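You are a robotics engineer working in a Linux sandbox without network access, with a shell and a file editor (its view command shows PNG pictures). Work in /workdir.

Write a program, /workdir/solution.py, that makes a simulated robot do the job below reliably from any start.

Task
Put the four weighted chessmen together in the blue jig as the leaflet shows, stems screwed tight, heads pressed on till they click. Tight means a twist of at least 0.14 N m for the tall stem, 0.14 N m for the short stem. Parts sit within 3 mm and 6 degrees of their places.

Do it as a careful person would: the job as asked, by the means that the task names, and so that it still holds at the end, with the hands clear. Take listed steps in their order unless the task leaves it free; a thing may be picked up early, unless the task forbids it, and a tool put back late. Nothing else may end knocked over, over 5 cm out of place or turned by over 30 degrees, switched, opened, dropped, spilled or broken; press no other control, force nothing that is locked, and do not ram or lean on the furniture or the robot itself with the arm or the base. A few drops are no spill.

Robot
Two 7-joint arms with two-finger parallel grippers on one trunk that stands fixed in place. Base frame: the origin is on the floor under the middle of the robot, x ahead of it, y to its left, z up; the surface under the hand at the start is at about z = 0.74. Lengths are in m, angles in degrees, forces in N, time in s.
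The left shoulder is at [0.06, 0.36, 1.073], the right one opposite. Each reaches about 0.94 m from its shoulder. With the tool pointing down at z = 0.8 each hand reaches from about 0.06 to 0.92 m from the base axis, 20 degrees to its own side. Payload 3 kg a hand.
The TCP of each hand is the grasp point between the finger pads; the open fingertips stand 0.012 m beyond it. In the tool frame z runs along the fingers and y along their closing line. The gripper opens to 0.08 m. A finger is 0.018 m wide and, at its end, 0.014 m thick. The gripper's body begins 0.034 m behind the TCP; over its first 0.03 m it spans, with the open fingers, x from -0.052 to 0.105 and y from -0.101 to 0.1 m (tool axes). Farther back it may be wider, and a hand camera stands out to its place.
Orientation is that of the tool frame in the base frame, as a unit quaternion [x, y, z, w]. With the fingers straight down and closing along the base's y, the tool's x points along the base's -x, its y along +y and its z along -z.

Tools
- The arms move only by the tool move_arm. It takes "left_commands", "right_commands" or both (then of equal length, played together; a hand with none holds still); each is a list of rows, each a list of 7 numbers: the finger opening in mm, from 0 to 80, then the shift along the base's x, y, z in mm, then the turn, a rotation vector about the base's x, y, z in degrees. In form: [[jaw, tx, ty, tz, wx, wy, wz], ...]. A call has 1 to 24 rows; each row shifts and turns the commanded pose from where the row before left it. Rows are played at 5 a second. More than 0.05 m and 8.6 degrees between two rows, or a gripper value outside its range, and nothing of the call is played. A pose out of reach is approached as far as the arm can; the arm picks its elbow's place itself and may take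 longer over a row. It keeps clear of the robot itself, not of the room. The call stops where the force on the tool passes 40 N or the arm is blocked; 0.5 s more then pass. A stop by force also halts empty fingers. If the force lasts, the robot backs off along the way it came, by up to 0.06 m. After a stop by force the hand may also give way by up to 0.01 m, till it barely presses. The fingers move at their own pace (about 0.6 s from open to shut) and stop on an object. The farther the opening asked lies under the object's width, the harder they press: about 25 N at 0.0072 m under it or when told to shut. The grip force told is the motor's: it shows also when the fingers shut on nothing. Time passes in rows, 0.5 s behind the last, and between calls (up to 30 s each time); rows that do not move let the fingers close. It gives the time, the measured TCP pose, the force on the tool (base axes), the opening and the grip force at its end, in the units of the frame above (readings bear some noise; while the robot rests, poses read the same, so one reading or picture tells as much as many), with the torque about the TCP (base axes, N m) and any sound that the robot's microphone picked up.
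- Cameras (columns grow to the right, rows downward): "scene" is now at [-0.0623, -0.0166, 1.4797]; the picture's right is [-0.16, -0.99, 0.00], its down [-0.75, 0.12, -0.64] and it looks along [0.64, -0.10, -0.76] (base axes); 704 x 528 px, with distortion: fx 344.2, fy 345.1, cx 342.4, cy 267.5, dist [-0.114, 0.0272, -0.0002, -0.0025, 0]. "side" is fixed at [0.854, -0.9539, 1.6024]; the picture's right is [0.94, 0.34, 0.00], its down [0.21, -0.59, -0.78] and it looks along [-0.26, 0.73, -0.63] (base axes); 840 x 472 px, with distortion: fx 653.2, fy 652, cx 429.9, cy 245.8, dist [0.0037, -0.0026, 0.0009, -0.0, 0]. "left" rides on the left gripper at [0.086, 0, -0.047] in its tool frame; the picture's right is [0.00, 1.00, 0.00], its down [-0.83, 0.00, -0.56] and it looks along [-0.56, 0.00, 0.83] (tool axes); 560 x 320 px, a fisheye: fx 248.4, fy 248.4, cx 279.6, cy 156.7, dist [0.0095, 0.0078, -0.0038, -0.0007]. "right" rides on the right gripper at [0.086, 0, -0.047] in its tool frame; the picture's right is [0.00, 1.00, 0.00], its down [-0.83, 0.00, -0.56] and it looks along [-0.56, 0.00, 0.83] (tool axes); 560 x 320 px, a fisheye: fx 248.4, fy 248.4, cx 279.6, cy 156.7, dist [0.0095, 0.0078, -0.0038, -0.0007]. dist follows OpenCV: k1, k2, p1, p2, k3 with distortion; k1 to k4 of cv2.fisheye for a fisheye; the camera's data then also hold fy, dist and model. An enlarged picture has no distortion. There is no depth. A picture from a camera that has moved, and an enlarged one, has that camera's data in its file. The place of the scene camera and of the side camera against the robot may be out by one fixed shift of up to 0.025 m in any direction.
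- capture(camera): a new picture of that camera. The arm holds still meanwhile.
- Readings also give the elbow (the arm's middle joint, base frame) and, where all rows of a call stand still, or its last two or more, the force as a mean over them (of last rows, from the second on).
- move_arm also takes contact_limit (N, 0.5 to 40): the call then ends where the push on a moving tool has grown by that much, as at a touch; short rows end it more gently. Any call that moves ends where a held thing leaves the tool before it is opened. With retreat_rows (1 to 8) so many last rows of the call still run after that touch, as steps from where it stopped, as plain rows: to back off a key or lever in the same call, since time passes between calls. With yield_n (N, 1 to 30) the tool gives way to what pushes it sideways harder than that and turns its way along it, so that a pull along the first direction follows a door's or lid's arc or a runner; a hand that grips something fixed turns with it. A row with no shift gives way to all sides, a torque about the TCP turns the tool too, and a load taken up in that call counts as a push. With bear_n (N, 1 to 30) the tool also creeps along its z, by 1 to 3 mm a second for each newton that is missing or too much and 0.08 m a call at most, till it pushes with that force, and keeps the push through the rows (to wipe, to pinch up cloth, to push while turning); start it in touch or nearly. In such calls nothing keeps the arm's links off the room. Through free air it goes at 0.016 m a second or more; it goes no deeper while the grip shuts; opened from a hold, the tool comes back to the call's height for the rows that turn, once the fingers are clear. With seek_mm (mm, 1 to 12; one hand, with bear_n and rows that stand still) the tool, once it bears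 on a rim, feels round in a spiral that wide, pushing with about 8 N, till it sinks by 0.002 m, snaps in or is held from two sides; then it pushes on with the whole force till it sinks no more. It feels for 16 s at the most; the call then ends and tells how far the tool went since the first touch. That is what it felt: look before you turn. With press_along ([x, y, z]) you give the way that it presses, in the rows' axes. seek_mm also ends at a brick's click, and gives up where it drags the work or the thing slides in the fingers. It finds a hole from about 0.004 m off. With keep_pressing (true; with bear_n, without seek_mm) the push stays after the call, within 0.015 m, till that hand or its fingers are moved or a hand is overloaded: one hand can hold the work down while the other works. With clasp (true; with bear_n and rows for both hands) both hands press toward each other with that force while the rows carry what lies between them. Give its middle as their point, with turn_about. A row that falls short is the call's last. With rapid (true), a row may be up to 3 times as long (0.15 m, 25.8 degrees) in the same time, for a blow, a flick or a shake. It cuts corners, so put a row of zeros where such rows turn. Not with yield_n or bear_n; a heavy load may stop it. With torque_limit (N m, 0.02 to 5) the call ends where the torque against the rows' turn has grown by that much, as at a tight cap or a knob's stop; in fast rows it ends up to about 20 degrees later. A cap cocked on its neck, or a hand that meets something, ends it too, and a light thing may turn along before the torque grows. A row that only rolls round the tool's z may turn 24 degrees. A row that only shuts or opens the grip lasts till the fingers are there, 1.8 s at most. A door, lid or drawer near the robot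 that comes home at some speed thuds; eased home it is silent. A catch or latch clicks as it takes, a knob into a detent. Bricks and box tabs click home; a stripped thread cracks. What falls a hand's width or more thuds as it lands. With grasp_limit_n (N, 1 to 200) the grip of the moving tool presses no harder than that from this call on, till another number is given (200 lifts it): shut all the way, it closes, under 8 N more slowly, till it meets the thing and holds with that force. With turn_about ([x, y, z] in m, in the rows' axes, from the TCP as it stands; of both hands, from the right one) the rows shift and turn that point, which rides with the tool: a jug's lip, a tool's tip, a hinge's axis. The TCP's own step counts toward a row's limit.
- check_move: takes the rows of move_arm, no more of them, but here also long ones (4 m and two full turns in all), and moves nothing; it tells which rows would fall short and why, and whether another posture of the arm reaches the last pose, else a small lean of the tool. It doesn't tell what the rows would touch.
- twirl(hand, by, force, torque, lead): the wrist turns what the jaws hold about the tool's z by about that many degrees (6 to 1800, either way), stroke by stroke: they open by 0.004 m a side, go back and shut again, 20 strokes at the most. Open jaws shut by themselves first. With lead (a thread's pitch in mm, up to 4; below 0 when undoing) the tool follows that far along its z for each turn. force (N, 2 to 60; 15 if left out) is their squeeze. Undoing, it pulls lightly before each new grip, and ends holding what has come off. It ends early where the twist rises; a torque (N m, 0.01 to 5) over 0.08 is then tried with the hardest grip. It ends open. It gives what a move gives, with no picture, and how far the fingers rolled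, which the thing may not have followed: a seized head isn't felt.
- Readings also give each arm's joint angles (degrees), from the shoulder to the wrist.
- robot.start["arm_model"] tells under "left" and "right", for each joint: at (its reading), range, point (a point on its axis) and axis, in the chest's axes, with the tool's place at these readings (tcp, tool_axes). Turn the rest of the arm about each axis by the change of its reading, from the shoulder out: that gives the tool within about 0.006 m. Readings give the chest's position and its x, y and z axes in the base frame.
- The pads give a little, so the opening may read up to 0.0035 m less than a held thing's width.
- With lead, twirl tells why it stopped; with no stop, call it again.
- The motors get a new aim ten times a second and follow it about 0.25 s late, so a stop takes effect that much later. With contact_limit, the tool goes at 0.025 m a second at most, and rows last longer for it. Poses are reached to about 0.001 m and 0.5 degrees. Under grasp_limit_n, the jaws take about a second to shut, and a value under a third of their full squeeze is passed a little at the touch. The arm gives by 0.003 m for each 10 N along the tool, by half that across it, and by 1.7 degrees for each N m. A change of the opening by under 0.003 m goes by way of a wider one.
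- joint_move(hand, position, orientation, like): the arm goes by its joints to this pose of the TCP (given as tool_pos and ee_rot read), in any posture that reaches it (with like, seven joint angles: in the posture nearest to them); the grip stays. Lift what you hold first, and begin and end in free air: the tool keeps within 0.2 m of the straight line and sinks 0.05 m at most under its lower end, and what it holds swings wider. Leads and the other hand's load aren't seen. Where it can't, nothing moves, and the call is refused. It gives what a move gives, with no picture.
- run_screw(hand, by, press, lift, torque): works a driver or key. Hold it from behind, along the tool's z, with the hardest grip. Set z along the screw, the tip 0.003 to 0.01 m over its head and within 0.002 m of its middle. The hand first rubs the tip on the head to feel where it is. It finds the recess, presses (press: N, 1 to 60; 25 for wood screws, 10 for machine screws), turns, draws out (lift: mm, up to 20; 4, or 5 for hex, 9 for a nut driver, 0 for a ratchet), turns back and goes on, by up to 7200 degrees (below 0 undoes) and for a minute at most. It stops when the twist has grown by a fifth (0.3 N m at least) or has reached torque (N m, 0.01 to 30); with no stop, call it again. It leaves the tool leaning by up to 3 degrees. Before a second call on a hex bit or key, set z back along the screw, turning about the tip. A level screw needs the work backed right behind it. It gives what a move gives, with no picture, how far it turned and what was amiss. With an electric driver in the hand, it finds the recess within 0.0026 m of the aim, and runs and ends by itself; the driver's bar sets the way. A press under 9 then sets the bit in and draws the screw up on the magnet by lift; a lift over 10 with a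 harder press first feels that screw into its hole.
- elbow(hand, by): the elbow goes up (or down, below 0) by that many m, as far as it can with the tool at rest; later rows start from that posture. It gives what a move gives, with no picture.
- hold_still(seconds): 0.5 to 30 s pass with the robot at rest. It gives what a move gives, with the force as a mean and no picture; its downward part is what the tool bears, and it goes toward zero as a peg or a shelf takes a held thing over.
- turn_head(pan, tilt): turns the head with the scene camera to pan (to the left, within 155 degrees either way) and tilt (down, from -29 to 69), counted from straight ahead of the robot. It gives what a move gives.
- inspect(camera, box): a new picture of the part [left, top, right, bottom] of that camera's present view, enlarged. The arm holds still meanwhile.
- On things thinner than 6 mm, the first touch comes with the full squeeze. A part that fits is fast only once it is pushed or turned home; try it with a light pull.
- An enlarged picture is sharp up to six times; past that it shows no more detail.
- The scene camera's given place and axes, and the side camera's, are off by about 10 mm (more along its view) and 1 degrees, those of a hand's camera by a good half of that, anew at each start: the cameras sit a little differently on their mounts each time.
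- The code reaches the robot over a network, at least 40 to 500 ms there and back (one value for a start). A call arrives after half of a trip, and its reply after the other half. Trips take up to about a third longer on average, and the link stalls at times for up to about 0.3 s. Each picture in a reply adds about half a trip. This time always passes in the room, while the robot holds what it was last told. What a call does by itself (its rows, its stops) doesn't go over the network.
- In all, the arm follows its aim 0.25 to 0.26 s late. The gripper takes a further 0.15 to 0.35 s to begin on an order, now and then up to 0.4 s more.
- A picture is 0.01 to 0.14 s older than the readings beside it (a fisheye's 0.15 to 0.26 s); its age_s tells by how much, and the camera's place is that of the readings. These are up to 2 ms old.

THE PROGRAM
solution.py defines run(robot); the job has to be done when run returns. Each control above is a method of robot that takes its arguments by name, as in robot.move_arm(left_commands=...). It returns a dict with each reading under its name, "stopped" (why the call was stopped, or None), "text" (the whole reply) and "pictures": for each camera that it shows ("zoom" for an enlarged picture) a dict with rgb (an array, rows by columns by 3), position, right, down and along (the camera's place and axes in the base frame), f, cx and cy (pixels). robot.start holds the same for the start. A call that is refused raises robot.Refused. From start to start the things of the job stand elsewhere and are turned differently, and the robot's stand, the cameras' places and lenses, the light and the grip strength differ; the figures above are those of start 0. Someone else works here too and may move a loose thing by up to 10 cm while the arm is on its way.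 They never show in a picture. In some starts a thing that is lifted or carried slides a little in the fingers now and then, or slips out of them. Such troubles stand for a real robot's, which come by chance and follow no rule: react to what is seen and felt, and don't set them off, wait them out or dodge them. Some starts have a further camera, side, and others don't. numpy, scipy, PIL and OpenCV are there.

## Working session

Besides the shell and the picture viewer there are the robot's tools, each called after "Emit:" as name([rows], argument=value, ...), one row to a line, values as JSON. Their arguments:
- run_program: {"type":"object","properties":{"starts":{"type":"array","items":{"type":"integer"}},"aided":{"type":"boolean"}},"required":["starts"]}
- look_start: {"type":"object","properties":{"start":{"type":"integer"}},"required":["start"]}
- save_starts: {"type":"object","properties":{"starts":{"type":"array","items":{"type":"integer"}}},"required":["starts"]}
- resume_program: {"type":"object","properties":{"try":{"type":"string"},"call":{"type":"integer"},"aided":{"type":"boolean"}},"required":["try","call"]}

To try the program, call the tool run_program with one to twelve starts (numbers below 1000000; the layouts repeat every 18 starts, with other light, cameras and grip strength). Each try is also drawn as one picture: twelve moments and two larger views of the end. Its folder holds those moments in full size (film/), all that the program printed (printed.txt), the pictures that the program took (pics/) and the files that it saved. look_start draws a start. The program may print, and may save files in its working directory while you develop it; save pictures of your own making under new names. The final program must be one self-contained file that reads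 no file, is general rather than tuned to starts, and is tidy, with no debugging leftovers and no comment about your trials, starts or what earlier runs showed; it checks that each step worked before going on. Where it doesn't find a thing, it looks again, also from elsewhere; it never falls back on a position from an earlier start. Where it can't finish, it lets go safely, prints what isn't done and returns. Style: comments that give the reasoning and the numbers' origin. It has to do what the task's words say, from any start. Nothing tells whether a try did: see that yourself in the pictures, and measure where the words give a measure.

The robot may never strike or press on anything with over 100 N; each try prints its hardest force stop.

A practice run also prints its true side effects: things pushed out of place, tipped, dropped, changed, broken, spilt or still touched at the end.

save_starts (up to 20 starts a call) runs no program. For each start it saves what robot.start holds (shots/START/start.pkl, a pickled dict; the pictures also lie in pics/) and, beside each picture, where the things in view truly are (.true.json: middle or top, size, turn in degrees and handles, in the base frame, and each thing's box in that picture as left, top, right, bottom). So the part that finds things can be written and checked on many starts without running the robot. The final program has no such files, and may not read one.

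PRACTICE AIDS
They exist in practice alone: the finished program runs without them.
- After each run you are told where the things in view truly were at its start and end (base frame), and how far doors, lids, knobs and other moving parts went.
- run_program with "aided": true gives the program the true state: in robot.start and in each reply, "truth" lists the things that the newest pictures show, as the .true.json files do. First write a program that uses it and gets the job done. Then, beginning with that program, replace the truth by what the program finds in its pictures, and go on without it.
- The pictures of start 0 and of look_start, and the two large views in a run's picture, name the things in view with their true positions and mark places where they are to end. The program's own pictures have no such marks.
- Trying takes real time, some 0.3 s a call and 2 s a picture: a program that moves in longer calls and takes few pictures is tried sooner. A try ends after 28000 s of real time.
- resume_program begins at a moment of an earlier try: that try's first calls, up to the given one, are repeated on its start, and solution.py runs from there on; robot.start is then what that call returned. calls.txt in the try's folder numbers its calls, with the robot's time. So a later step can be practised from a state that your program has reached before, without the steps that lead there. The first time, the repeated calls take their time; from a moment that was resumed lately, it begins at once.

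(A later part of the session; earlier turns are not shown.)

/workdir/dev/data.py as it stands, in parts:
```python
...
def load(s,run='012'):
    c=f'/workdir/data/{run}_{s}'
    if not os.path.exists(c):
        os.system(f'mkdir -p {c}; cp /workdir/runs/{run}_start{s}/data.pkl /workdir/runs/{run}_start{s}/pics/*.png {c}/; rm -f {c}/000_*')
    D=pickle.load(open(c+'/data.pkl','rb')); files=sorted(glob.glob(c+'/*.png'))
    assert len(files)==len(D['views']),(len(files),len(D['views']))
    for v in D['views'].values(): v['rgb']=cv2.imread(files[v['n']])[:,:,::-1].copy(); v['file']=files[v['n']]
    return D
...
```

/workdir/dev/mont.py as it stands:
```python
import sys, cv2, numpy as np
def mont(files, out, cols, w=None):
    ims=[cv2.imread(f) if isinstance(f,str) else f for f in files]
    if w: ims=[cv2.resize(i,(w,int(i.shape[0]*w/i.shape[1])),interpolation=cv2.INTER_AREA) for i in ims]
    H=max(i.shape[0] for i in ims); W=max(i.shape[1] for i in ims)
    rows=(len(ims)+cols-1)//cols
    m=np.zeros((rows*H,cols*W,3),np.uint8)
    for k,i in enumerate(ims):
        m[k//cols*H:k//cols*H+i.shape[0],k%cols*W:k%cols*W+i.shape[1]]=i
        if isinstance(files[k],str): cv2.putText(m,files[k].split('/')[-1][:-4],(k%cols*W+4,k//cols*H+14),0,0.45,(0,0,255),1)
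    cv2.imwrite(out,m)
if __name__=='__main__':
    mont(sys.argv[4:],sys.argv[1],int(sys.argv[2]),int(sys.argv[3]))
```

```bash
cd /workdir; cat dev/src/30_arm.py dev/c1.py dev/lib.py dev/data.py dev/t1.py dev/t7.py
```

```text
class Trouble(Exception):
    """A step did not go as planned; the caller looks again and tries anew."""


class Arm:
    """One arm: its kinematics, its commanded pose (rows count from that) and its basic moves."""

    def __init__(self, robot, side):
        self.robot, self.side = robot, side
        self.sign = 1 if side == 'left' else -1
        start = robot.start
        model = start['arm_model'][side]
        chest, origin = np.array(start['chest axes']).T, np.array(start['chest position']) * 1000
        self.zero, self.limits = np.array(model['at']), np.array(model['range'])
        self.pivots = np.array(model['point']) * 1000 @ chest.T + origin
        self.axes = np.array(model['axis']) @ chest.T
        self.tip = chest @ model['tcp'] * 1000 + origin, chest @ np.array(model['tool_axes']).T
        self.read(start)
        self.goal, self.goal_axes, self.jaw = self.at, self.axes_now, 80.0
        self.mount = np.zeros(6)

    def forward(self, joints):
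        """TCP, tool axes and the Jacobian (per radian) at these joint angles."""
        spin, shift, axes, pivots = np.eye(3), np.zeros(3), [], []
        for axis, pivot, angle in zip(self.axes, self.pivots, joints - self.zero):
            axes.append(spin @ axis)
            pivots.append(spin @ pivot + shift)
            spin = spin @ turn(axis * angle)
            shift = pivots[-1] - spin @ pivot
        tcp = spin @ self.tip[0] + shift
        return tcp, spin @ self.tip[1], np.hstack([np.cross(axes, tcp - np.array(pivots)), axes]).T

    def posture(self, tcp, axes, bend=48.0):
        """Joint angles for a pose with the elbow straight up (third joint at zero), or None.

        The arm is at full stretch with the elbow at 27 degrees; `bend` keeps it short of that. The last
        joint keeps 25 degrees in hand, since rows let the arm drift out of this posture."""
        out = tcp - self.pivots[0]
        if length(out) > 945:
            return None
        heading = bearing(out)
        roll = wrap(yaw_of(axes) - heading) * -np.sign(self.axes[6] @ self.tip[1][:, 2])
        joints = np.array([heading * np.sign(self.axes[0, 2]), 25, 0, 100, 0, 70, roll])
        free = [0, 1, 3, 4, 5, 6]
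        for _ in range(25):
            at, axes_at, jacobian = self.forward(joints)
            error = np.r_[(tcp - at) / 300, np.radians(turn_between(axes_at, axes))]
            if length(error) < 1e-3:
                break
            j = jacobian[:, free] / np.array([300, 300, 300, 1, 1, 1])[:, None]
            step = np.degrees(np.linalg.solve(j.T @ j + 1e-4 * np.eye(6), j.T @ error))
            joints[free] += step * min(1.0, 25 / abs(step).max())
        else:
            return None
        middle = self.limits[6].mean()
        joints[6] = middle + wrap(joints[6] - middle)
        spare = np.minimum(joints - self.limits[:, 0], self.limits[:, 1] - joints)
        return joints if spare.min() > 8 and spare[6] > 25 and joints[3] > bend else None

    def read(self, reply):
        def reading(name):
            return np.array(reply[f'{self.side}_{name}'])
        self.reply = reply
        self.at = reading('tool_pos') * 1000
        self.axes_now = Rotation.from_quat(reading('ee_rot')).as_matrix()
        self.joints, self.opening = reading('joint angles'), float(reading('opening')) * 1000
        self.force, self.torque = reading('wrist_force'), reading('wrist_torque')
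        return reply

    def adopt_pose(self):
        self.goal, self.goal_axes = self.at, self.axes_now

    def play(self, rows, **options):
        """Plays rows of (shift, turn); returns why they were stopped, or None."""
        for i in range(0, len(rows), 24):
            batch = [[float(v) for v in (self.jaw, *row)] for row in rows[i:i + 24]]
            self.read(self.robot.move_arm(**{f'{self.side}_commands': batch}, **options))
            if self.reply['stopped']:
                return self.reply['stopped']
        return None

    def rows_to(self, poses, step):
        rows, at, axes = [], self.goal, self.goal_axes
        for to, to_axes in poses:
            shift, spin = to - at, turn_between(axes, to_axes)
            count = max(1, math.ceil(length(shift) / step), math.ceil(length(spin) / 8.4))
            rows += [np.r_[shift, spin] / count] * count
            at, axes = to, to_axes
        return rows

    def follow(self, poses, step=35.0):
        """Moves through free air by straight legs; any stop there is trouble."""
        stopped = self.play(self.rows_to(poses, step))
        if stopped:
            self.adopt_pose()
            raise Trouble(f'{self.side} hand stopped: {stopped}')
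        self.goal, self.goal_axes = poses[-1]

    def swing(self, tcp, axes, joints):
        self.read(self.robot.joint_move(hand=self.side, position=(tcp / 1000).tolist(), like=joints.tolist(),
                                        orientation=Rotation.from_matrix(axes).as_quat().tolist()))
        self.goal, self.goal_axes = tcp, axes

    def rest(self, seconds=0.5):
        self.read(self.robot.hold_still(seconds=seconds))

import pickle
def run(robot):
    log=open('log.txt','w'); out={}
    def P(*a): print(*a,file=log,flush=True)
    A={s:Arm(robot,s) for s in ('left','right')}
    truth={}
    def keep(tag,r,arm=None):
        pic=list(r['pictures'].values())[0]
        d={k:v for k,v in pic.items() if k!='rgb'}; d['n']=len(out)
        if arm: d['tcp']=arm.at; d['tool']=arm.axes_now; d['joints']=arm.joints
        d['jpg']=cv2.imencode('.png',pic['rgb'])[1] if False else None
        out[tag]=d
        for t in r.get('truth',[]): truth[(t['name'],tuple(t['centre']))]=t
        return pic
    def park(a):
        p=np.array([380,a.sign*480,1130.]); R=tool_axes(0); 
        a.follow([(np.r_[a.goal[:2],max(a.goal[2],1050)],a.goal_axes)])
        a.swing(p,R,a.posture(p,R)); P(a.reply['time_s'],'park',a.joints,a.at,a.reply['stopped'])
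    for a in A.values(): park(a)
    robot.turn_head(pan=0,tilt=42); robot.hold_still(seconds=0.5)
    s=keep('scene',robot.capture(camera='scene'))
    def proj(c,Pw):
        X=(np.atleast_2d(Pw)/1000-c['position'])@np.array([c['right'],c['down'],c['along']]).T
        x=X[:,:2]/X[:,2:]; r=np.linalg.norm(x,axis=1,keepdims=True)+1e-9
        if c.get('model')=='fisheye': x=x*np.arctan(r)/r
        elif c.get('model')=='radial': x=x*(1+c['dist'][0]*r**2+c['dist'][1]*r**4)
        return x*c['f']+[c['cx'],c['cy']]
    g=np.stack(np.meshgrid(np.arange(300,1000,2.),np.arange(-500,500,2.),[753.],indexing='ij'),-1).reshape(-1,3)
    uv=proj(s,g).round().astype(int); c=s['rgb'][uv[:,1],uv[:,0]].astype(float)
    m=((c[:,2]-c[:,0])/(c[:,2]+c[:,0]+20)>0.25).reshape(350,500).astype(np.uint8)
    m=cv2.morphologyEx(m,cv2.MORPH_CLOSE,np.ones((7,7)))
    n,lab,st,cen=cv2.connectedComponentsWithStats(m); k=1+st[1:,4].argmax()
    J=np.array([300+2*cen[k,1],-500+2*cen[k,0],753]); P('jig',J,st[k]); out_j=J
    def zoom(tag,cam,native,pts,arm=None):
        uv=proj(native,pts); H,W=native['rgb'].shape[:2]
        lo=np.clip(uv.min(0),0,[W,H]); hi=np.clip(uv.max(0),0,[W,H])
        keep(tag,robot.inspect(camera=cam,box=[float(v) for v in (*lo,*hi)]),arm)
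    for i,x in enumerate((300,620)):
        for j,y in enumerate((-600,-300,0,300)):
            zoom(f'tile{i}{j}','scene',s,[[x+a,y+b,z] for a in (0,340) for b in (0,300) for z in (740,780)])
    CAM=np.array([85.4,0,-48]); AL=np.array([-.5616,0,.8274])
    for side,a in A.items():
        cal=[(0,0,330,0),(60,0,280,0),(-60,0,280,0),(-a.sign*20,-22,270,0),(-a.sign*20,15,300,0),(-a.sign*30,0,215,a.sign*76)]
        for i,(yaw,lean,d,dy) in enumerate(cal):
            R=tool_axes(yaw,lean); T=J+[0,dy,0]; p=T-R@(CAM+d*AL); q=a.posture(p,R)
            P(side,'cal',i,p.round(),None if q is None else q.round())
            if q is None: continue
            a.follow([(p,R)]); a.rest(); P(a.reply['time_s'],a.joints,(a.at-p).round(1))
            if i==0: nat=keep(f'{side}_native',robot.capture(camera=side),a)
            nat=dict(nat,position=(a.at+a.axes_now@CAM)/1000,right=a.axes_now[:,1],along=a.axes_now@AL,down=np.cross(a.axes_now@AL,a.axes_now[:,1]))
            w=170 if dy==0 else 90
            zoom(f'{side}_cal{i}',side,nat,[T+[u,v,0] for u in (-70,70) for v in (-w,w)],a)
        for i,(x,y,z,yaw,lean) in enumerate([(420,130,1040,0,-10),(640,130,1060,0,-20),(660,380,1060,0,-20),(420,400,1040,0,-10)]):
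            R=tool_axes(yaw,lean); p=np.array([x,a.sign*y,z],float); q=a.posture(p,R)
            P(side,'sur',i,p,None if q is None else q.round())
            a.follow([(p,R)]); a.rest(); P(a.reply['time_s'],a.joints,(a.at-p).round(1))
            keep(f'{side}_sur{i}',robot.capture(camera=side),a)
            for j,b in enumerate(([60,70,310,320],[250,70,500,320])): keep(f'{side}_sur{i}_{j}',robot.inspect(camera=side,box=b),a)
        park(a)
    pickle.dump(dict(views=out,truth=list(truth.values()),jig=out_j),open('data.pkl','wb'))
import glob,sys
src=''.join(open(f).read() for f in sorted(glob.glob('/workdir/dev/src/*.py')))
open('/workdir/dev/_all.py','w').write(src)
sys.path.insert(0,'/workdir/dev')
from _all import *
from data import load,STARTS
from mont import mont
def draw(view,things,scale=1,crop=None,color=(0,255,0)):
    im=cv2.resize(view.lens['rgb'][:,:,::-1],None,fx=scale,fy=scale,interpolation=cv2.INTER_CUBIC).copy()
    for t in things:
        if not view.shows(t.centre): continue
        for u in (view.project(outline_of(t,view)[0])+0.5)*scale-0.5: cv2.circle(im,(int(round(u[0])),int(round(u[1]))),0 if scale<3 else 1,color,-1)
    if crop is not None:
        c=(view.project(crop[0])*scale).astype(int); h=int(crop[1]*view.sharpness(crop[0])*scale)
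        im=cv2.getRectSubPix(im,(2*h,2*h),(float(c[0]),float(c[1])))
    return im
def views_of(D,mounts):
    V={}
    for k,v in D['views'].items():
        cam=k.split('_')[0] if k.startswith(('left','right')) else 'scene'
        V[k]=View(v,cam,mounts[cam])
    return V
KINDS={k.name:k for k in (LARGE_FOOT,SMALL_FOOT,LARGE_WEIGHT,SMALL_WEIGHT,TALL_STEM,SHORT_STEM,KING,QUEEN,BISHOP,ROOK)}
def true_things(T,V=None):
    out=[]
    for t in T:
        k=KINDS[t['name'].replace('steel ','')]
        th=Thing(k,'steel',[t['centre'][0]*1000,t['centre'][1]*1000,t['foot_top_z'][0]*1000],about_z(t['yaw'])); th.true_tilt=t['tilt']
        if k.role!='weight' and V is not None:
            b=np.nanmedian([v.sample('black',th.centre[None])[0] for v in V.values()]); th.tone='white' if b>95 else 'black'
        out.append(th)
    return out
import pickle,glob,cv2,os,numpy as np
def load(s,run='012'):
    c=f'/workdir/data/{run}_{s}'
    if not os.path.exists(c):
        os.system(f'mkdir -p {c}; cp /workdir/runs/{run}_start{s}/data.pkl /workdir/runs/{run}_start{s}/pics/*.png {c}/; rm -f {c}/000_*')
    D=pickle.load(open(c+'/data.pkl','rb')); files=sorted(glob.glob(c+'/*.png'))
    assert len(files)==len(D['views']),(len(files),len(D['views']))
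    for v in D['views'].values(): v['rgb']=cv2.imread(files[v['n']])[:,:,::-1].copy(); v['file']=files[v['n']]
    return D
STARTS=[0,1,2,3,6,8,10,11,12,15,16,17]
from lib import *
import time,pickle
np.set_printoptions(suppress=True,precision=2,linewidth=200)
out={}
for s in STARTS:
    D=load(s); mounts={c:np.zeros(6) for c in ('left','right','scene')}; V=views_of(D,mounts)
    t=time.time(); j0=spot_jig(V['scene'],740)
    m2=dict(mounts); j2=calibrate(j0,[v for k,v in V.items() if k[-5:-1]=='_sur' or k.startswith('tile')],m2)
    j=calibrate(j0,[v for k,v in V.items() if 'cal' in k or k[-5:-1]=='_sur' or k.startswith('tile')],mounts)
    print(s,'%.1fs'%(time.time()-t),j.at,round(j.yaw,2),round(j.score,2),'survey only',j2.at,round(j2.yaw,2),round(j2.score,2),(m2['left']-mounts['left']),(m2['scene']-mounts['scene']))
    out[s]=(j.at,j.axes,mounts,j2.at,j2.axes,m2)
pickle.dump(out,open('/workdir/data/cal012.pkl','wb'))
from lib import *
import time,pickle
np.set_printoptions(suppress=True,precision=2,linewidth=200)
cal=pickle.load(open('/workdir/data/cal012.pkl','rb'))
ims=[]
for s in (map(int,sys.argv[1:]) if sys.argv[1:] else STARTS):
    D=load(s); at,ax,mounts=cal[s][:3]; V=views_of(D,mounts); T=true_things(D['truth'],V)
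    use=[v for k,v in V.items() if k.startswith('tile') or k[-5:-1]=='_sur' or k=='scene']
    t=time.time(); W=Table(Thing(JIG,'blue',at,ax)); W.map_furniture(use,V['scene']); t1=time.time()-t
    up,fa=W.take_stock(use)
    print(s,'%.1f %.1fs'%(t1,time.time()-t),len(W.furniture),'rack',W.rack and (W.rack.at.round(),round(W.rack.yaw),round(W.rack.score,2)),'missing',[(k.name,t) for k,t in W.missing()])
    line=[]
    for t in T:
        m=[f for f in W.loose if f.kind is t.kind and f.tone==t.tone and length((f.centre-t.centre)[:2])<12]
        rivals=[f for f in up+fa if (f.kind is not t.kind or f.tone!=t.tone) and length((f.centre-t.centre)[:2])<25]
        r=max([f.score for f in rivals],default=0)
        if not m: print('   MISS',t,t.at,[(str(f),round(f.score,2),round(f.tilt)) for f in up+fa if length((f.centre-t.centre)[:2])<25])
        elif m[0].score<0.6 or m[0].score-r<0.15 or length((m[0].at-t.at)[:2])>2.5 or m[0].tilt>3: print('   weak',t,t.at,m[0].at-t.at,round(m[0].score,2),'rival',round(r,2),'tilt',round(m[0].tilt),t.true_tilt,round(bearing(m[0].axes[:,2])))
    far=[f for f in up+fa if min(length((f.centre-t.centre)[:2]) for t in T)>25]
    print('   best ghost',[(str(f),f.at.round(),round(f.score,2)) for f in sorted(far,key=lambda f:-f.score)[:1]])
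    im=np.zeros(GRID.shape[:2]+(3,),np.uint8); im[...,0]=W.built_over*120
    P=W.obstacles(); P=P[np.argsort(P[:,2])]; ij=((P[:,:2]-GRID[0,0,:2])/CELL).round().astype(int); ok=(ij>=0).all(1)&(ij<im.shape[:2]).all(1)
    im[ij[ok,0],ij[ok,1],1]=np.clip(80+(P[ok,2]-740)*2,0,255); ims.append(im[::-1,::-1].copy())
mont(ims,'../pics/a.png',3,640)
```

```bash
cd /workdir; cat dev/hand_old.py | head -80; cat dev/e7.py | head -120; cat dev/showlog.sh; ls runs shots | head -60
```

```text
class H:
    def __init__(s,robot,h,log):
        s.r=robot; s.h=h; s.log=log; s.last=robot.start; s.jaw=min(80,robot.start[h+'_opening']*1000); s.sync()
    def meas(s): return np.array(s.last[s.h+'_tool_pos'])*1000, Rot.from_quat(s.last[s.h+'_ee_rot']).as_matrix()
    def sync(s): s.p,s.R=s.meas()
    def note(s,tag):
        r=s.last; h=s.h
        extra=[l for l in r['text'].split('\n') if not l.startswith(('left','right_','time_s','chest','head pan','right joints','stops so'))]
        print('%6.1f'%r['time_s'],h[0],tag,np.round(s.meas()[0],1),'F',r[h+'_wrist_force'],'T',r[h+'_wrist_torque'],'o',r[h+'_opening'],extra,file=s.log,flush=True)
    def raw(s,rows,tag='',**k):
        s.last=s.r.move_arm(**{s.h+'_commands':[[float(x) for x in q] for q in rows]},**k)
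        if tag or s.last['stopped']: s.note(tag)
        return s.last
    def go(s,p,R=None,step=35,tag='',**k):
        R=s.R if R is None else R; p=np.array(p,float)
        d=p-s.p; w=Rot.from_matrix(R@s.R.T).as_rotvec(degrees=True)
        n=max(1,math.ceil(np.linalg.norm(d)/step),math.ceil(np.linalg.norm(w)/8.4))
        rows=[[s.jaw,*(d/n),*(w/n)]]*n
        for i in range(0,n,24):
            r=s.raw(rows[i:i+24],tag,**k)
            if r['stopped']: s.sync(); return r
        s.p,s.R=p,R
        return r
    def settle(s,p,tol=0.35):
        for k in range(6):
            e=np.array(p)-s.meas()[0]
            if np.linalg.norm(e[:2])<tol: break
            s.go(s.p+0.7*e)
        s.note('settled %d err %s'%(k,np.round(e,1)))
    def grip(s,j,tag='grip',**k): s.jaw=j; return s.raw([[j,0,0,0,0,0,0]],tag,**k)
    def truth(s,name,near):
        r=s.r.capture(camera=s.h)
        T=[t for t in r['truth'] if t['name']==name]
        t=min(T,key=lambda t:np.linalg.norm(np.array(t['centre'][:2])*1000-near[:2])); print('   truth',t,file=s.log,flush=True); return t
    def pick(s,name,near,z,yaw,jaw):
        R=Rz(yaw)@DOWN; s.jaw=jaw
        s.go([s.p[0],s.p[1],max(900,s.p[2])]); s.go([*near,880],R)
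        xy=np.array(s.truth(name,np.array(near))['centre'][:2])*1000
        s.go([*xy,860]); s.go([*xy,z+2],step=25); s.settle([*xy,z]); s.grip(0)
        off=s.R.T@(np.array([*xy,740])-s.meas()[0]); off[1]=0
        s.go([*xy,880],step=20,tag='lifted'); return off
class H:
    def __init__(s,robot,h,log):
        s.r=robot; s.h=h; s.log=log; s.last=robot.start; s.jaw=min(80,robot.start[h+'_opening']*1000); s.sync()
    def meas(s): return np.array(s.last[s.h+'_tool_pos'])*1000, Rot.from_quat(s.last[s.h+'_ee_rot']).as_matrix()
    def sync(s): s.p,s.R=s.meas()
    def note(s,tag):
        r=s.last; h=s.h
        extra=[l for l in r['text'].split('\n') if not l.startswith(('left','right_','time_s','chest','head pan','right joints','stops so'))]
        print('%6.1f'%r['time_s'],h[0],tag,np.round(s.meas()[0],1),'F',r[h+'_wrist_force'],'T',r[h+'_wrist_torque'],'o',r[h+'_opening'],extra,file=s.log,flush=True)
    def raw(s,rows,tag='',**k):
        s.last=s.r.move_arm(**{s.h+'_commands':[[float(x) for x in q] for q in rows]},**k)
        if tag or s.last['stopped']: s.note(tag)
        return s.last
    def go(s,p,R=None,step=35,tag='',**k):
        R=s.R if R is None else R; p=np.array(p,float)
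        d=p-s.p; w=Rot.from_matrix(R@s.R.T).as_rotvec(degrees=True)
        n=max(1,math.ceil(np.linalg.norm(d)/step),math.ceil(np.linalg.norm(w)/8.4))
        rows=[[s.jaw,*(d/n),*(w/n)]]*n
        for i in range(0,n,24):
            r=s.raw(rows[i:i+24],tag,**k)
            if r['stopped']: s.sync(); return r
        s.p,s.R=p,R
        return r
    def settle(s,p,tol=0.35):
        for k in range(6):
            e=np.array(p)-s.meas()[0]
            if np.linalg.norm(e[:2])<tol: break
            s.go(s.p+0.7*e)
        s.note('settled %d err %s'%(k,np.round(e,1)))
    def grip(s,j,tag='grip',**k): s.jaw=j; return s.raw([[j,0,0,0,0,0,0]],tag,**k)
    def truth(s,name,near):
        r=s.r.capture(camera=s.h)
        T=[t for t in r['truth'] if t['name']==name]
        t=min(T,key=lambda t:np.linalg.norm(np.array(t['centre'][:2])*1000-near[:2])); print('   truth',t,file=s.log,flush=True); return t
    def pick(s,name,near,z,yaw,jaw):
        R=Rz(yaw)@DOWN; s.jaw=jaw
        s.go([s.p[0],s.p[1],max(900,s.p[2])]); s.go([*near,880],R)
        xy=np.array(s.truth(name,np.array(near))['centre'][:2])*1000
        s.go([*xy,860]); s.go([*xy,z+2],step=25); s.settle([*xy,z]); s.grip(0)
        off=s.R.T@(np.array([*xy,740])-s.meas()[0]); off[1]=0
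        s.go([*xy,880],step=20,tag='lifted'); return off
def run(robot):
    log=open('log.txt','w'); L=H(robot,'left',log); R=H(robot,'right',log)
    K=np.array([594.4,64.7])
    R.go([400,-450,1000])
    def place(h,off,yaw,z,name,force=4,over=6):
        Rr=Rz(yaw)@DOWN; p=np.array([*K,z])-Rr@off
        h.go([p[0],p[1],max(880,p[2]+30)],Rr,step=25); h.go(p+[0,0,over+8],step=20); h.settle(p+[0,0,over+2]); h.truth(name,K)
        h.go(h.p-[0,0,over+5],step=2,contact_limit=force,tag='down, home %.1f'%p[2]); h.truth(name,K)
        return p
    off=L.pick('large foot',[477,100],740+14-7.5+11.5,38,66)
    p=place(L,off,30,748,'large foot')
    if L.meas()[0][2]>p[2]+2.5:
        L.raw([[0,0,0,0,0,0,0]]*2,'seek',bear_n=8,seek_mm=3); L.sync(); L.truth('large foot',K)
    L.grip(58); L.go(L.p+[0,0,60]); L.truth('large foot',K)
    off=L.pick('large steel weight',[625,199],753.5,0,44)
    p=place(L,off,0,762,'large steel weight',over=21)
    if L.meas()[0][2]>p[2]+2.5:
        L.raw([[0,0,0,0,0,0,0]]*2,'seek',bear_n=5,seek_mm=3); L.sync()
    L.grip(40); L.go(L.p+[0,0,60]); L.truth('large steel weight',K)
    L.go([L.p[0],L.p[1],950]); L.go([400,450,1000])
    off=R.pick('tall stem',[554,-399],740+56,0,40)
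    p=place(R,off,0,762,'tall stem',over=21)
    R.raw([[0,0,0,0,0,0,0]]*6,'bear',bear_n=5); R.sync(); R.truth('tall stem',K)
    # turn by rows while bearing
    R.raw([[0,0,0,0,0,0,-20]]*6,'bear turn',bear_n=5); R.sync(); R.truth('tall stem',K); print(R.last['text'],file=log)
    for k in range(4):
        R.last=robot.twirl(hand='right',by=720,lead=2,torque=0.2); R.note('twirl'); print(R.last['right_joint angles'],file=log); R.truth('tall stem',K)
        if 'twist' in R.last['text']: break
    R.sync(); R.jaw=40; R.go(R.p+[0,0,80]); R.go([400,-450,1000],DOWN)
    L.sync()
    L.jaw=44; L.go([647,96,900]); t=L.truth('king head',np.array([647,96]))
    off=L.pick('king head',np.array(t['centre'][:2])*1000,740+24,t['yaw']-180,44)
    p=place(L,off,90,835,'king head',over=9)
    for k in range(14):
        L.go(L.p-[0,0,1],tag='press')
        if 'click' in L.last['text'] or L.last['left_wrist_force'][2]>33: break
    L.truth('king head',K)
    L.raw([[0,0,0,0,0,0,0]]*4,'still')
    L.go(L.meas()[0]); L.note('relax')
    L.go(L.p,Rz(10)@L.R,tag='turn'); L.truth('king head',K)
    for k in range(5): L.go(L.p+[0,0,0.7],tag='pull')
    L.truth('king head',K)
    L.grip(44); L.go(L.p+[0,0,70]); L.truth('king head',K)
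    log.close()
grep -v '^left\|^right_\|^chest\|^head\|^time' $1 | sed "s/'size': \[[^]]*\], //; s/, 'box.*//; s/the commanded pose now lies on the row's line, as far along as the tool got//; s/the force on the tool changed by as much as was asked/contact/; s/'name': //; s/'centre': //; s/'foot_top_z': //" | cut -c1-260
runs:
002_start0
003_start0
004_start0
005_start0
006_start0
007_start0
008_start0
008_start1
008_start2
009_start0
010_start0
011_start0
012_start0
012_start1
012_start10
012_start11
012_start12
012_start15
012_start16
012_start17
012_start2
012_start3
012_start6
012_start8

shots:
0
1
10
11
12
13
14
15
16
17
2
3
4
5
6
7
8
9
```

View /workdir/start0/pics/000_scene.png

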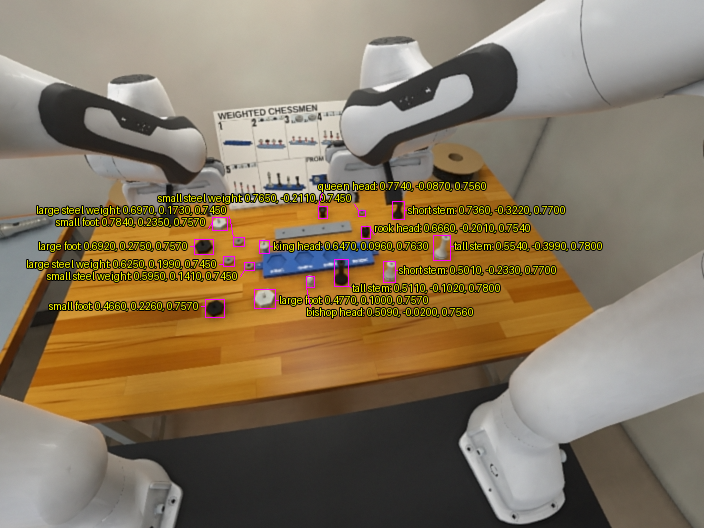

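```bash
cd /workdir; cat > dev/t9.py <<'E'
from lib import *
import json,glob
ims=[]
for s in range(18):
    T={}
    for f in glob.glob(f'/workdir/shots/{s}/pics/*.true.json')+glob.glob(f'/workdir/shots/{s}/*.true.json'):
        d=json.load(open(f))
        L=d if isinstance(d,list) else d.get('things',d)
        for t in L: T[(t['name'],round(t['centre'][0],2),round(t['centre'][1],2))]=t
    if s==0: print(list(T.values())[:2])
    P=np.array([t['centre'] for t in T.values()])*1000
    d=np.linalg.norm(P[:,None,:2]-P[None,:,:2],axis=2)+np.eye(len(P))*999
    rl=np.hypot(P[:,0]-60,P[:,1]-360); rr=np.hypot(P[:,0]-60,P[:,1]+360); r=np.minimum(rl,rr)
    print(s,len(P),'min gap',d.min().round(),'far',[(t['name'],P[i,:2].round().tolist(),int(r[i])) for i,t in enumerate(T.values()) if r[i]>760 or r[i]<370])
E
cd dev; OMP_NUM_THREADS=1 python3 t9.py; python3 - <<'E'
import pickle
for s in range(0,18,3):
    S=pickle.load(open(f'/workdir/shots/{s}/start.pkl','rb')); print(s,S['chest position'],S['chest axes'][0],S['left_tool_pos'],S['right_tool_pos'],list(S['pictures']))
print(S['arm_model']['left'])
E
```

```text
[{'name': 'large foot', 'centre': [0.477, 0.1, 0.757], 'size': [0.053, 0.046, 0.034], 'yaw': 38.0, 'tilt': 0, 'foot_top_z': [0.74, 0.774], 'box': [146, 4, 196, 54]}, {'name': 'large steel weight', 'centre': [0.625, 0.199, 0.745], 'size': [0.028, 0.028, 0.01], 'yaw': -172.0, 'tilt': 0, 'foot_top_z': [0.74, 0.75], 'box': [250, 124, 272, 145]}]
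0 16 min gap 65.0 far [('queen head', [774.0, -87.0], 764)]
1 16 min gap 56.0 far [('large foot', [868.0, 257.0], 814), ('small steel weight', [838.0, 97.0], 821), ('bishop head', [853.0, -250.0], 800)]
2 16 min gap 49.0 far [('large steel weight', [835.0, 44.0], 836), ('small foot', [796.0, 142.0], 767), ('small steel weight', [830.0, -254.0], 777), ('king head', [812.0, -48.0], 814)]
3 16 min gap 60.0 far [('large steel weight', [843.0, 156.0], 809), ('small steel weight', [847.0, 360.0], 787), ('tall stem', [424.0, -392.0], 365)]
4 16 min gap 73.0 far [('large foot', [839.0, 216.0], 792), ('tall stem', [838.0, -353.0], 778), ('queen head', [794.0, 43.0], 799)]
5 16 min gap 63.0 far []
6 16 min gap 56.0 far [('small foot', [832.0, 456.0], 777)]
7 16 min gap 60.0 far [('short stem', [832.0, -288.0], 775)]
8 16 min gap 69.0 far [('tall stem', [414.0, -386.0], 354), ('queen head', [814.0, -77.0], 805)]
9 16 min gap 58.0 far [('small steel weight', [388.0, 198.0], 365)]
10 16 min gap 36.0 far [('large steel weight', [345.0, 344.0], 285), ('large steel weight', [786.0, 66.0], 783)]
11 16 min gap 63.0 far []
12 16 min gap 73.0 far [('small steel weight', [868.0, 289.0], 811), ('king head', [767.0, -41.0], 775), ('tall stem', [928.0, -229.0], 877), ('rook head', [859.0, 107.0], 838)]
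13 16 min gap 67.0 far [('large steel weight', [412.0, 264.0], 364)]
14 16 min gap 57.0 far [('large foot', [423.0, 296.0], 368), ('large steel weight', [769.0, 85.0], 760), ('tall stem', [365.0, -431.0], 313)]
15 16 min gap 53.0 far [('queen head', [785.0, -5.0], 807)]
16 16 min gap 56.0 far [('short stem', [404.0, -442.0], 353)]
17 16 min gap 69.0 far [('large steel weight', [846.0, 353.0], 786), ('small foot', [390.0, 257.0], 345), ('small steel weight', [802.0, 145.0], 772), ('bishop head', [795.0, -28.0], 806)]
0 [-0.0, 0.0, 1.073] [1.0, 0.0004, 0.0] [0.5503, 0.2257, 0.9863] [0.488, -0.1741, 1.0317] ['scene', 'right', 'left', 'side']
3 [0.0001, -0.0, 1.0729] [1.0, 0.0004, 0.0] [0.5015, 0.2458, 1.0179] [0.5342, -0.1868, 1.0465] ['scene', 'right', 'left', 'side']
6 [-0.0001, 0.0, 1.0729] [1.0, 0.0004, 0.0] [0.6008, 0.3394, 1.0777] [0.5076, -0.1867, 0.9886] ['scene', 'right', 'left', 'side']
9 [-0.0, 0.0001, 1.0731] [1.0, 0.0004, 0.0] [0.515, 0.2745, 0.9791] [0.5778, -0.1521, 1.0684] ['scene', 'right', 'left', 'side']
12 [-0.0001, 0.0002, 1.0731] [1.0, 0.0, 0.0] [0.571, 0.3213, 1.0098] [0.4102, -0.5919, 1.0726] ['scene', 'right', 'left', 'side']
15 [-0.0001, -0.0002, 1.0729] [1.0, 0.0, 0.0] [0.6304, 0.2322, 1.0132] [0.4986, -0.1614, 1.0354] ['scene', 'right', 'left', 'side']
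{'at': [7.98, 9.61, 4.85, 115.11, -0.98, 55.32, 13.33], 'range': [[-164.0, 164.0], [-99.0, 99.0], [-164.0, 164.0], [6.0, 174.0], [-164.0, 164.0], [-33.0, 179.0], [-209.0, 119.0]], 'point': [[0.06, 0.36, 0.0], [0.06, 0.36, 0.0], [0.1123, 0.3527, 0.3116], [0.1915, 0.3345, 0.2978], [0.5448, 0.2523, 0.1472], [0.5448, 0.2523, 0.1472], [0.6304, 0.232, 0.0402]], 'axis': [[0.0, 0.0, -1.0], [0.1389, 0.9903, 0.0], [-0.1654, 0.0232, -0.986], [0.221, 0.9752, -0.0141], [-0.8002, 0.1896, 0.569], [0.2305, 0.9731, 0.0], [0.0, 0.0, 1.0]], 'slides': [False, False, False, False, False, False, False], 'tcp': [0.6304, 0.232, -0.0598], 'tool_axes': [[-1.0, -0.0001, 0.0], [-0.0001, 1.0, 0.0], [0.0, 0.0, -1.0]]}
```

```bash
cd /workdir; ls runs/003_start0/pics runs/012_start0 2>/dev/null | head -30; cat runs/012_start0/log.txt; cat dev/mont.py; python3 -c "
import pickle
c=pickle.load(open('data/cal012.pkl','rb'))
import numpy as np
np.set_printoptions(suppress=True,precision=1,linewidth=200)
for s,v in c.items(): print(s,v[0],v[2]['left'],v[2]['right'],v[2]['scene'])
"
```

```text
runs/012_start0:
calls.txt
data.pkl
film
film.png
log.txt
pics
printed.txt
solution.py
3.0 park [-20.1 -39.6  -0.3 146.4  -0.3  73.3 -20.3] [ 379.3  479.7 1130.2] None
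5.8 park [-20.2 -39.7  -0.3 146.5  -0.3  73.2 -20.4] [ 379.6 -480.2 1129.9] None
jig [586.83103222 -47.43852728 753.        ] [ 139  121  172   45 6084]
left cal 0 [487. -47. 978.] [ 44.  13.   0. 116.  -0.  51.  44.]
16.1 [  2.9  17.5  43.1 115.4 -15.   52.6  53.9] [ 0.1 -0.8  1.2]
left cal 1 [ 551. -110.  937.] None
left cal 2 [551.  15. 937.] [ 35.  18.   0. 115.  -0.  47. -25.]
20.7 [ -9.8  26.5  48.1 113.9 -25.6  50.7  -7.8] [ 0.7 -0.6  0.3]
left cal 3 [591. -49. 940.] [36. 44.  0. 70.  6. 87. 14.]
24.1 [ 13.4  49.5  35.2  69.1 -17.7  89.2  26.4] [ 1.1 -1.2 -0.6]
left cal 4 [463.  -2. 925.] [ 42.   7.   0. 138. -15.  21.  35.]
27.1 [  1.6  10.5  39.3 136.6 -29.6  23.6  45.8] [ 0.8 -2.  -0.8]
left cal 5 [556.  46. 883.] [ 32.  22.   0. 119.  -0.  39.   2.]
30.0 [ -4.4  27.3  37.7 118.3 -24.7  42.1  19. ] [-0.  -1.  -0.3]
left sur 0 [ 420.  130. 1040.] [ 31. -14.   0. 137.   6.  65.  28.]
33.6 [-14.3 -19.   42.5 136.5  18.3  68.1  17. ] [-0.1 -0.1  1. ]
left sur 1 [ 640.  130. 1060.] [19. 27.  0. 80.  7. 92. 19.]
37.5 [-10.4  32.8  40.1  79.6 -11.1  92.7  29.4] [2.8 2.1 0.2]
left sur 2 [ 660.  380. 1060.] [-2. 23.  0. 86. -1. 91. -2.]
41.6 [-28.7  26.7  34.   85.7 -12.9  92.2   6.8] [ 0.9  0.4 -1.2]
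left sur 3 [ 420.  400. 1040.] [ -6. -25.   0. 147.  -1.  68.  -5.]
45.5 [-36.1 -28.4  28.7 147.2  12.3  68.6 -17.4] [-1.2 -1.4 -2.2]
48.7 park [-20.2 -39.6  -0.3 146.3  -0.2  73.2 -20.4] [ 379.9  479.7 1130.6] None
right cal 0 [487. -47. 978.] [ 36.   4.   0. 129.   0.  48.  36.]
53.5 [ -2.8   4.5  39.2 129.1  -4.   47.4  38.9] [-0.4 -0.9 -0.8]
right cal 1 [ 551. -110.  937.] [ 27.  11.   0. 126.   0.  43. -33.]
57.3 [-13.5  14.3  41.  125.9 -13.6  44.  -23.6] [-0.4 -0.9 -0.5]
right cal 2 [551.  15. 937.] None
right cal 3 [591. -46. 940.] [29. 33.  0. 89.  4. 80.  8.]
60.5 [  5.2  37.   30.9  88.1 -13.1  81.6  18.6] [ 0.3  0.3 -1.5]
right cal 4 [463. -93. 925.] [ 33.  -1.   0. 150. -12.  17.  24.]
64.3 [ -2.7  -0.8  35.9 149.6 -10.   16.7  22.2] [ 0.4 -0.2 -1. ]
right cal 5 [ 556. -141.  883.] [ 24.  16.   0. 129.   0.  35.  -6.]
67.9 [ -8.7  18.6  32.  128.7 -16.2  36.6   5.1] [-0.9  0.  -0.6]
right sur 0 [ 420. -130. 1040.] [ 31. -14.   0. 137.   6.  65.  28.]
71.2 [ -6.8 -16.5  36.  136.3  15.4  67.1  20. ] [0.7 3.3 0. ]
right sur 1 [ 640. -130. 1060.] [19. 27.  0. 81.  7. 92. 19.]
75.2 [-5.9 30.7 33.8 80.3 -7.7 91.8 27.5] [ 0.6  0.7 -1.2]
right sur 2 [ 660. -380. 1060.] [-2. 23.  0. 86. -1. 91. -2.]
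79.4 [-21.8  24.8  25.1  85.9  -9.2  91.7   4.3] [0.5 1.2 0.9]
right sur 3 [ 420. -400. 1040.] [ -6. -25.   0. 147.  -1.  68.  -5.]
83.4 [-28.7 -26.8  21.6 147.    8.5  68.3 -14. ] [-1.  -0.1 -0.2]
87.2 park [-20.2 -39.6  -0.3 146.4  -0.2  73.2 -20.6] [ 379.7 -480.  1130.3] None
import sys, cv2, numpy as np
def mont(files, out, cols, w=None):
    ims=[cv2.imread(f) if isinstance(f,str) else f for f in files]
    if w: ims=[cv2.resize(i,(w,int(i.shape[0]*w/i.shape[1])),interpolation=cv2.INTER_AREA) for i in ims]
    H=max(i.shape[0] for i in ims); W=max(i.shape[1] for i in ims)
    rows=(len(ims)+cols-1)//cols
    m=np.zeros((rows*H,cols*W,3),np.uint8)
    for k,i in enumerate(ims):
        m[k//cols*H:k//cols*H+i.shape[0],k%cols*W:k%cols*W+i.shape[1]]=i
        if isinstance(files[k],str): cv2.putText(m,files[k].split('/')[-1][:-4],(k%cols*W+4,k//cols*H+14),0,0.45,(0,0,255),1)
    cv2.imwrite(out,m)
if __name__=='__main__':
    mont(sys.argv[4:],sys.argv[1],int(sys.argv[2]),int(sys.argv[3]))
0 [593.9 -49.2 741.1] [-0.8 -1.1 -0.2 -0.3 -0.2  1.1] [ 2.1 -2.5  8.1  0.4  0.1 -0.1] [-6.   3.  17.7  0.1  0.2  0.1]
1 [ 693.2 -100.2  741.2] [-3.4 -0.2  1.3 -0.   0.4 -0.2] [ 0.9 -5.6 -0.1 -0.3  0.1 -0.1] [-2.4  8.1 -2.4  0.7  0.7 -0.5]
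2 [643.1 -99.7 741.3] [ 0.4 -7.1 -7.8 -0.2  0.3 -0.7] [-1.7 -2.3  2.4  0.4  0.6 -0.6] [ 2.4 17.3 -2.7 -0.1 -0.3 -0.3]
3 [594.2 -49.1 741.6] [-0.5 -2.   5.  -0.4 -0.   0.1] [-0.  -7.1  1.4  0.3  0.2  0.2] [-13.2   4.   -0.8  -0.5   0.1   0.9]
6 [644.4  49.6 741.3] [-2.6  0.   3.7  0.   0.1 -0.3] [ 1.3  0.4  2.   0.1 -0.1  0.2] [10.9  9.5 -7.4  0.   0.  -0. ]
8 [ 593.5 -100.3  741.1] [-2.1 -0.8  0.8  0.5  0.4  0.2] [ 1.3  0.9  2.9 -0.   0.4 -0.4] [ 1.1  8.5  6.6  1.1 -0.8 -0.4]
10 [593.6  50.2 741.1] [ 3.4  1.6  9.2 -0.2 -0.   0. ] [ 3.3 -0.2 -1.4 -0.3 -0.2  0.2] [-7.2  5.8 15.1  0.5 -0.3 -0.7]
11 [593.5  49.6 741.4] [-0.7 -1.   9.7 -0.3 -0.1  0.1] [-4.6  1.   1.6 -0.3 -0.2 -0.3] [ 5.2  3.9  8.2  0.3 -0.4  0.5]
12 [694.3  49.8 741.7] [-4.5 -6.3 -2.6 -0.3  0.1 -0.3] [-7.6  2.1  6.4  0.1  0.   0.4] [ 6.3 -9.5 26.1  0.4 -0.1 -0.4]
15 [ 594.2 -149.2  741. ] [ 5.9 -2.8  1.9  0.4  0.1 -0.2] [-5.1  0.8 -8.2 -0.3  0.5 -0.5] [-19.1   5.8  -3.7  -0.1  -0.8   0.6]
16 [ 593.2 -150.   740.8] [ 1.   0.2 -9.1 -0.3  0.2 -0.6] [-2.5 -1.3 -4.3  0.1  0.  -0.4] [ 3.  15.4  7.9 -1.  -0.8  0.3]
17 [594.   49.4 741.7] [-2.7  2.3 12.  -0.5  0.2  0.4] [-4.7  2.2  4.5  0.2  0.   0.2] [22.9  5.4 -4.5 -1.1 -0.2 -0.3]
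```

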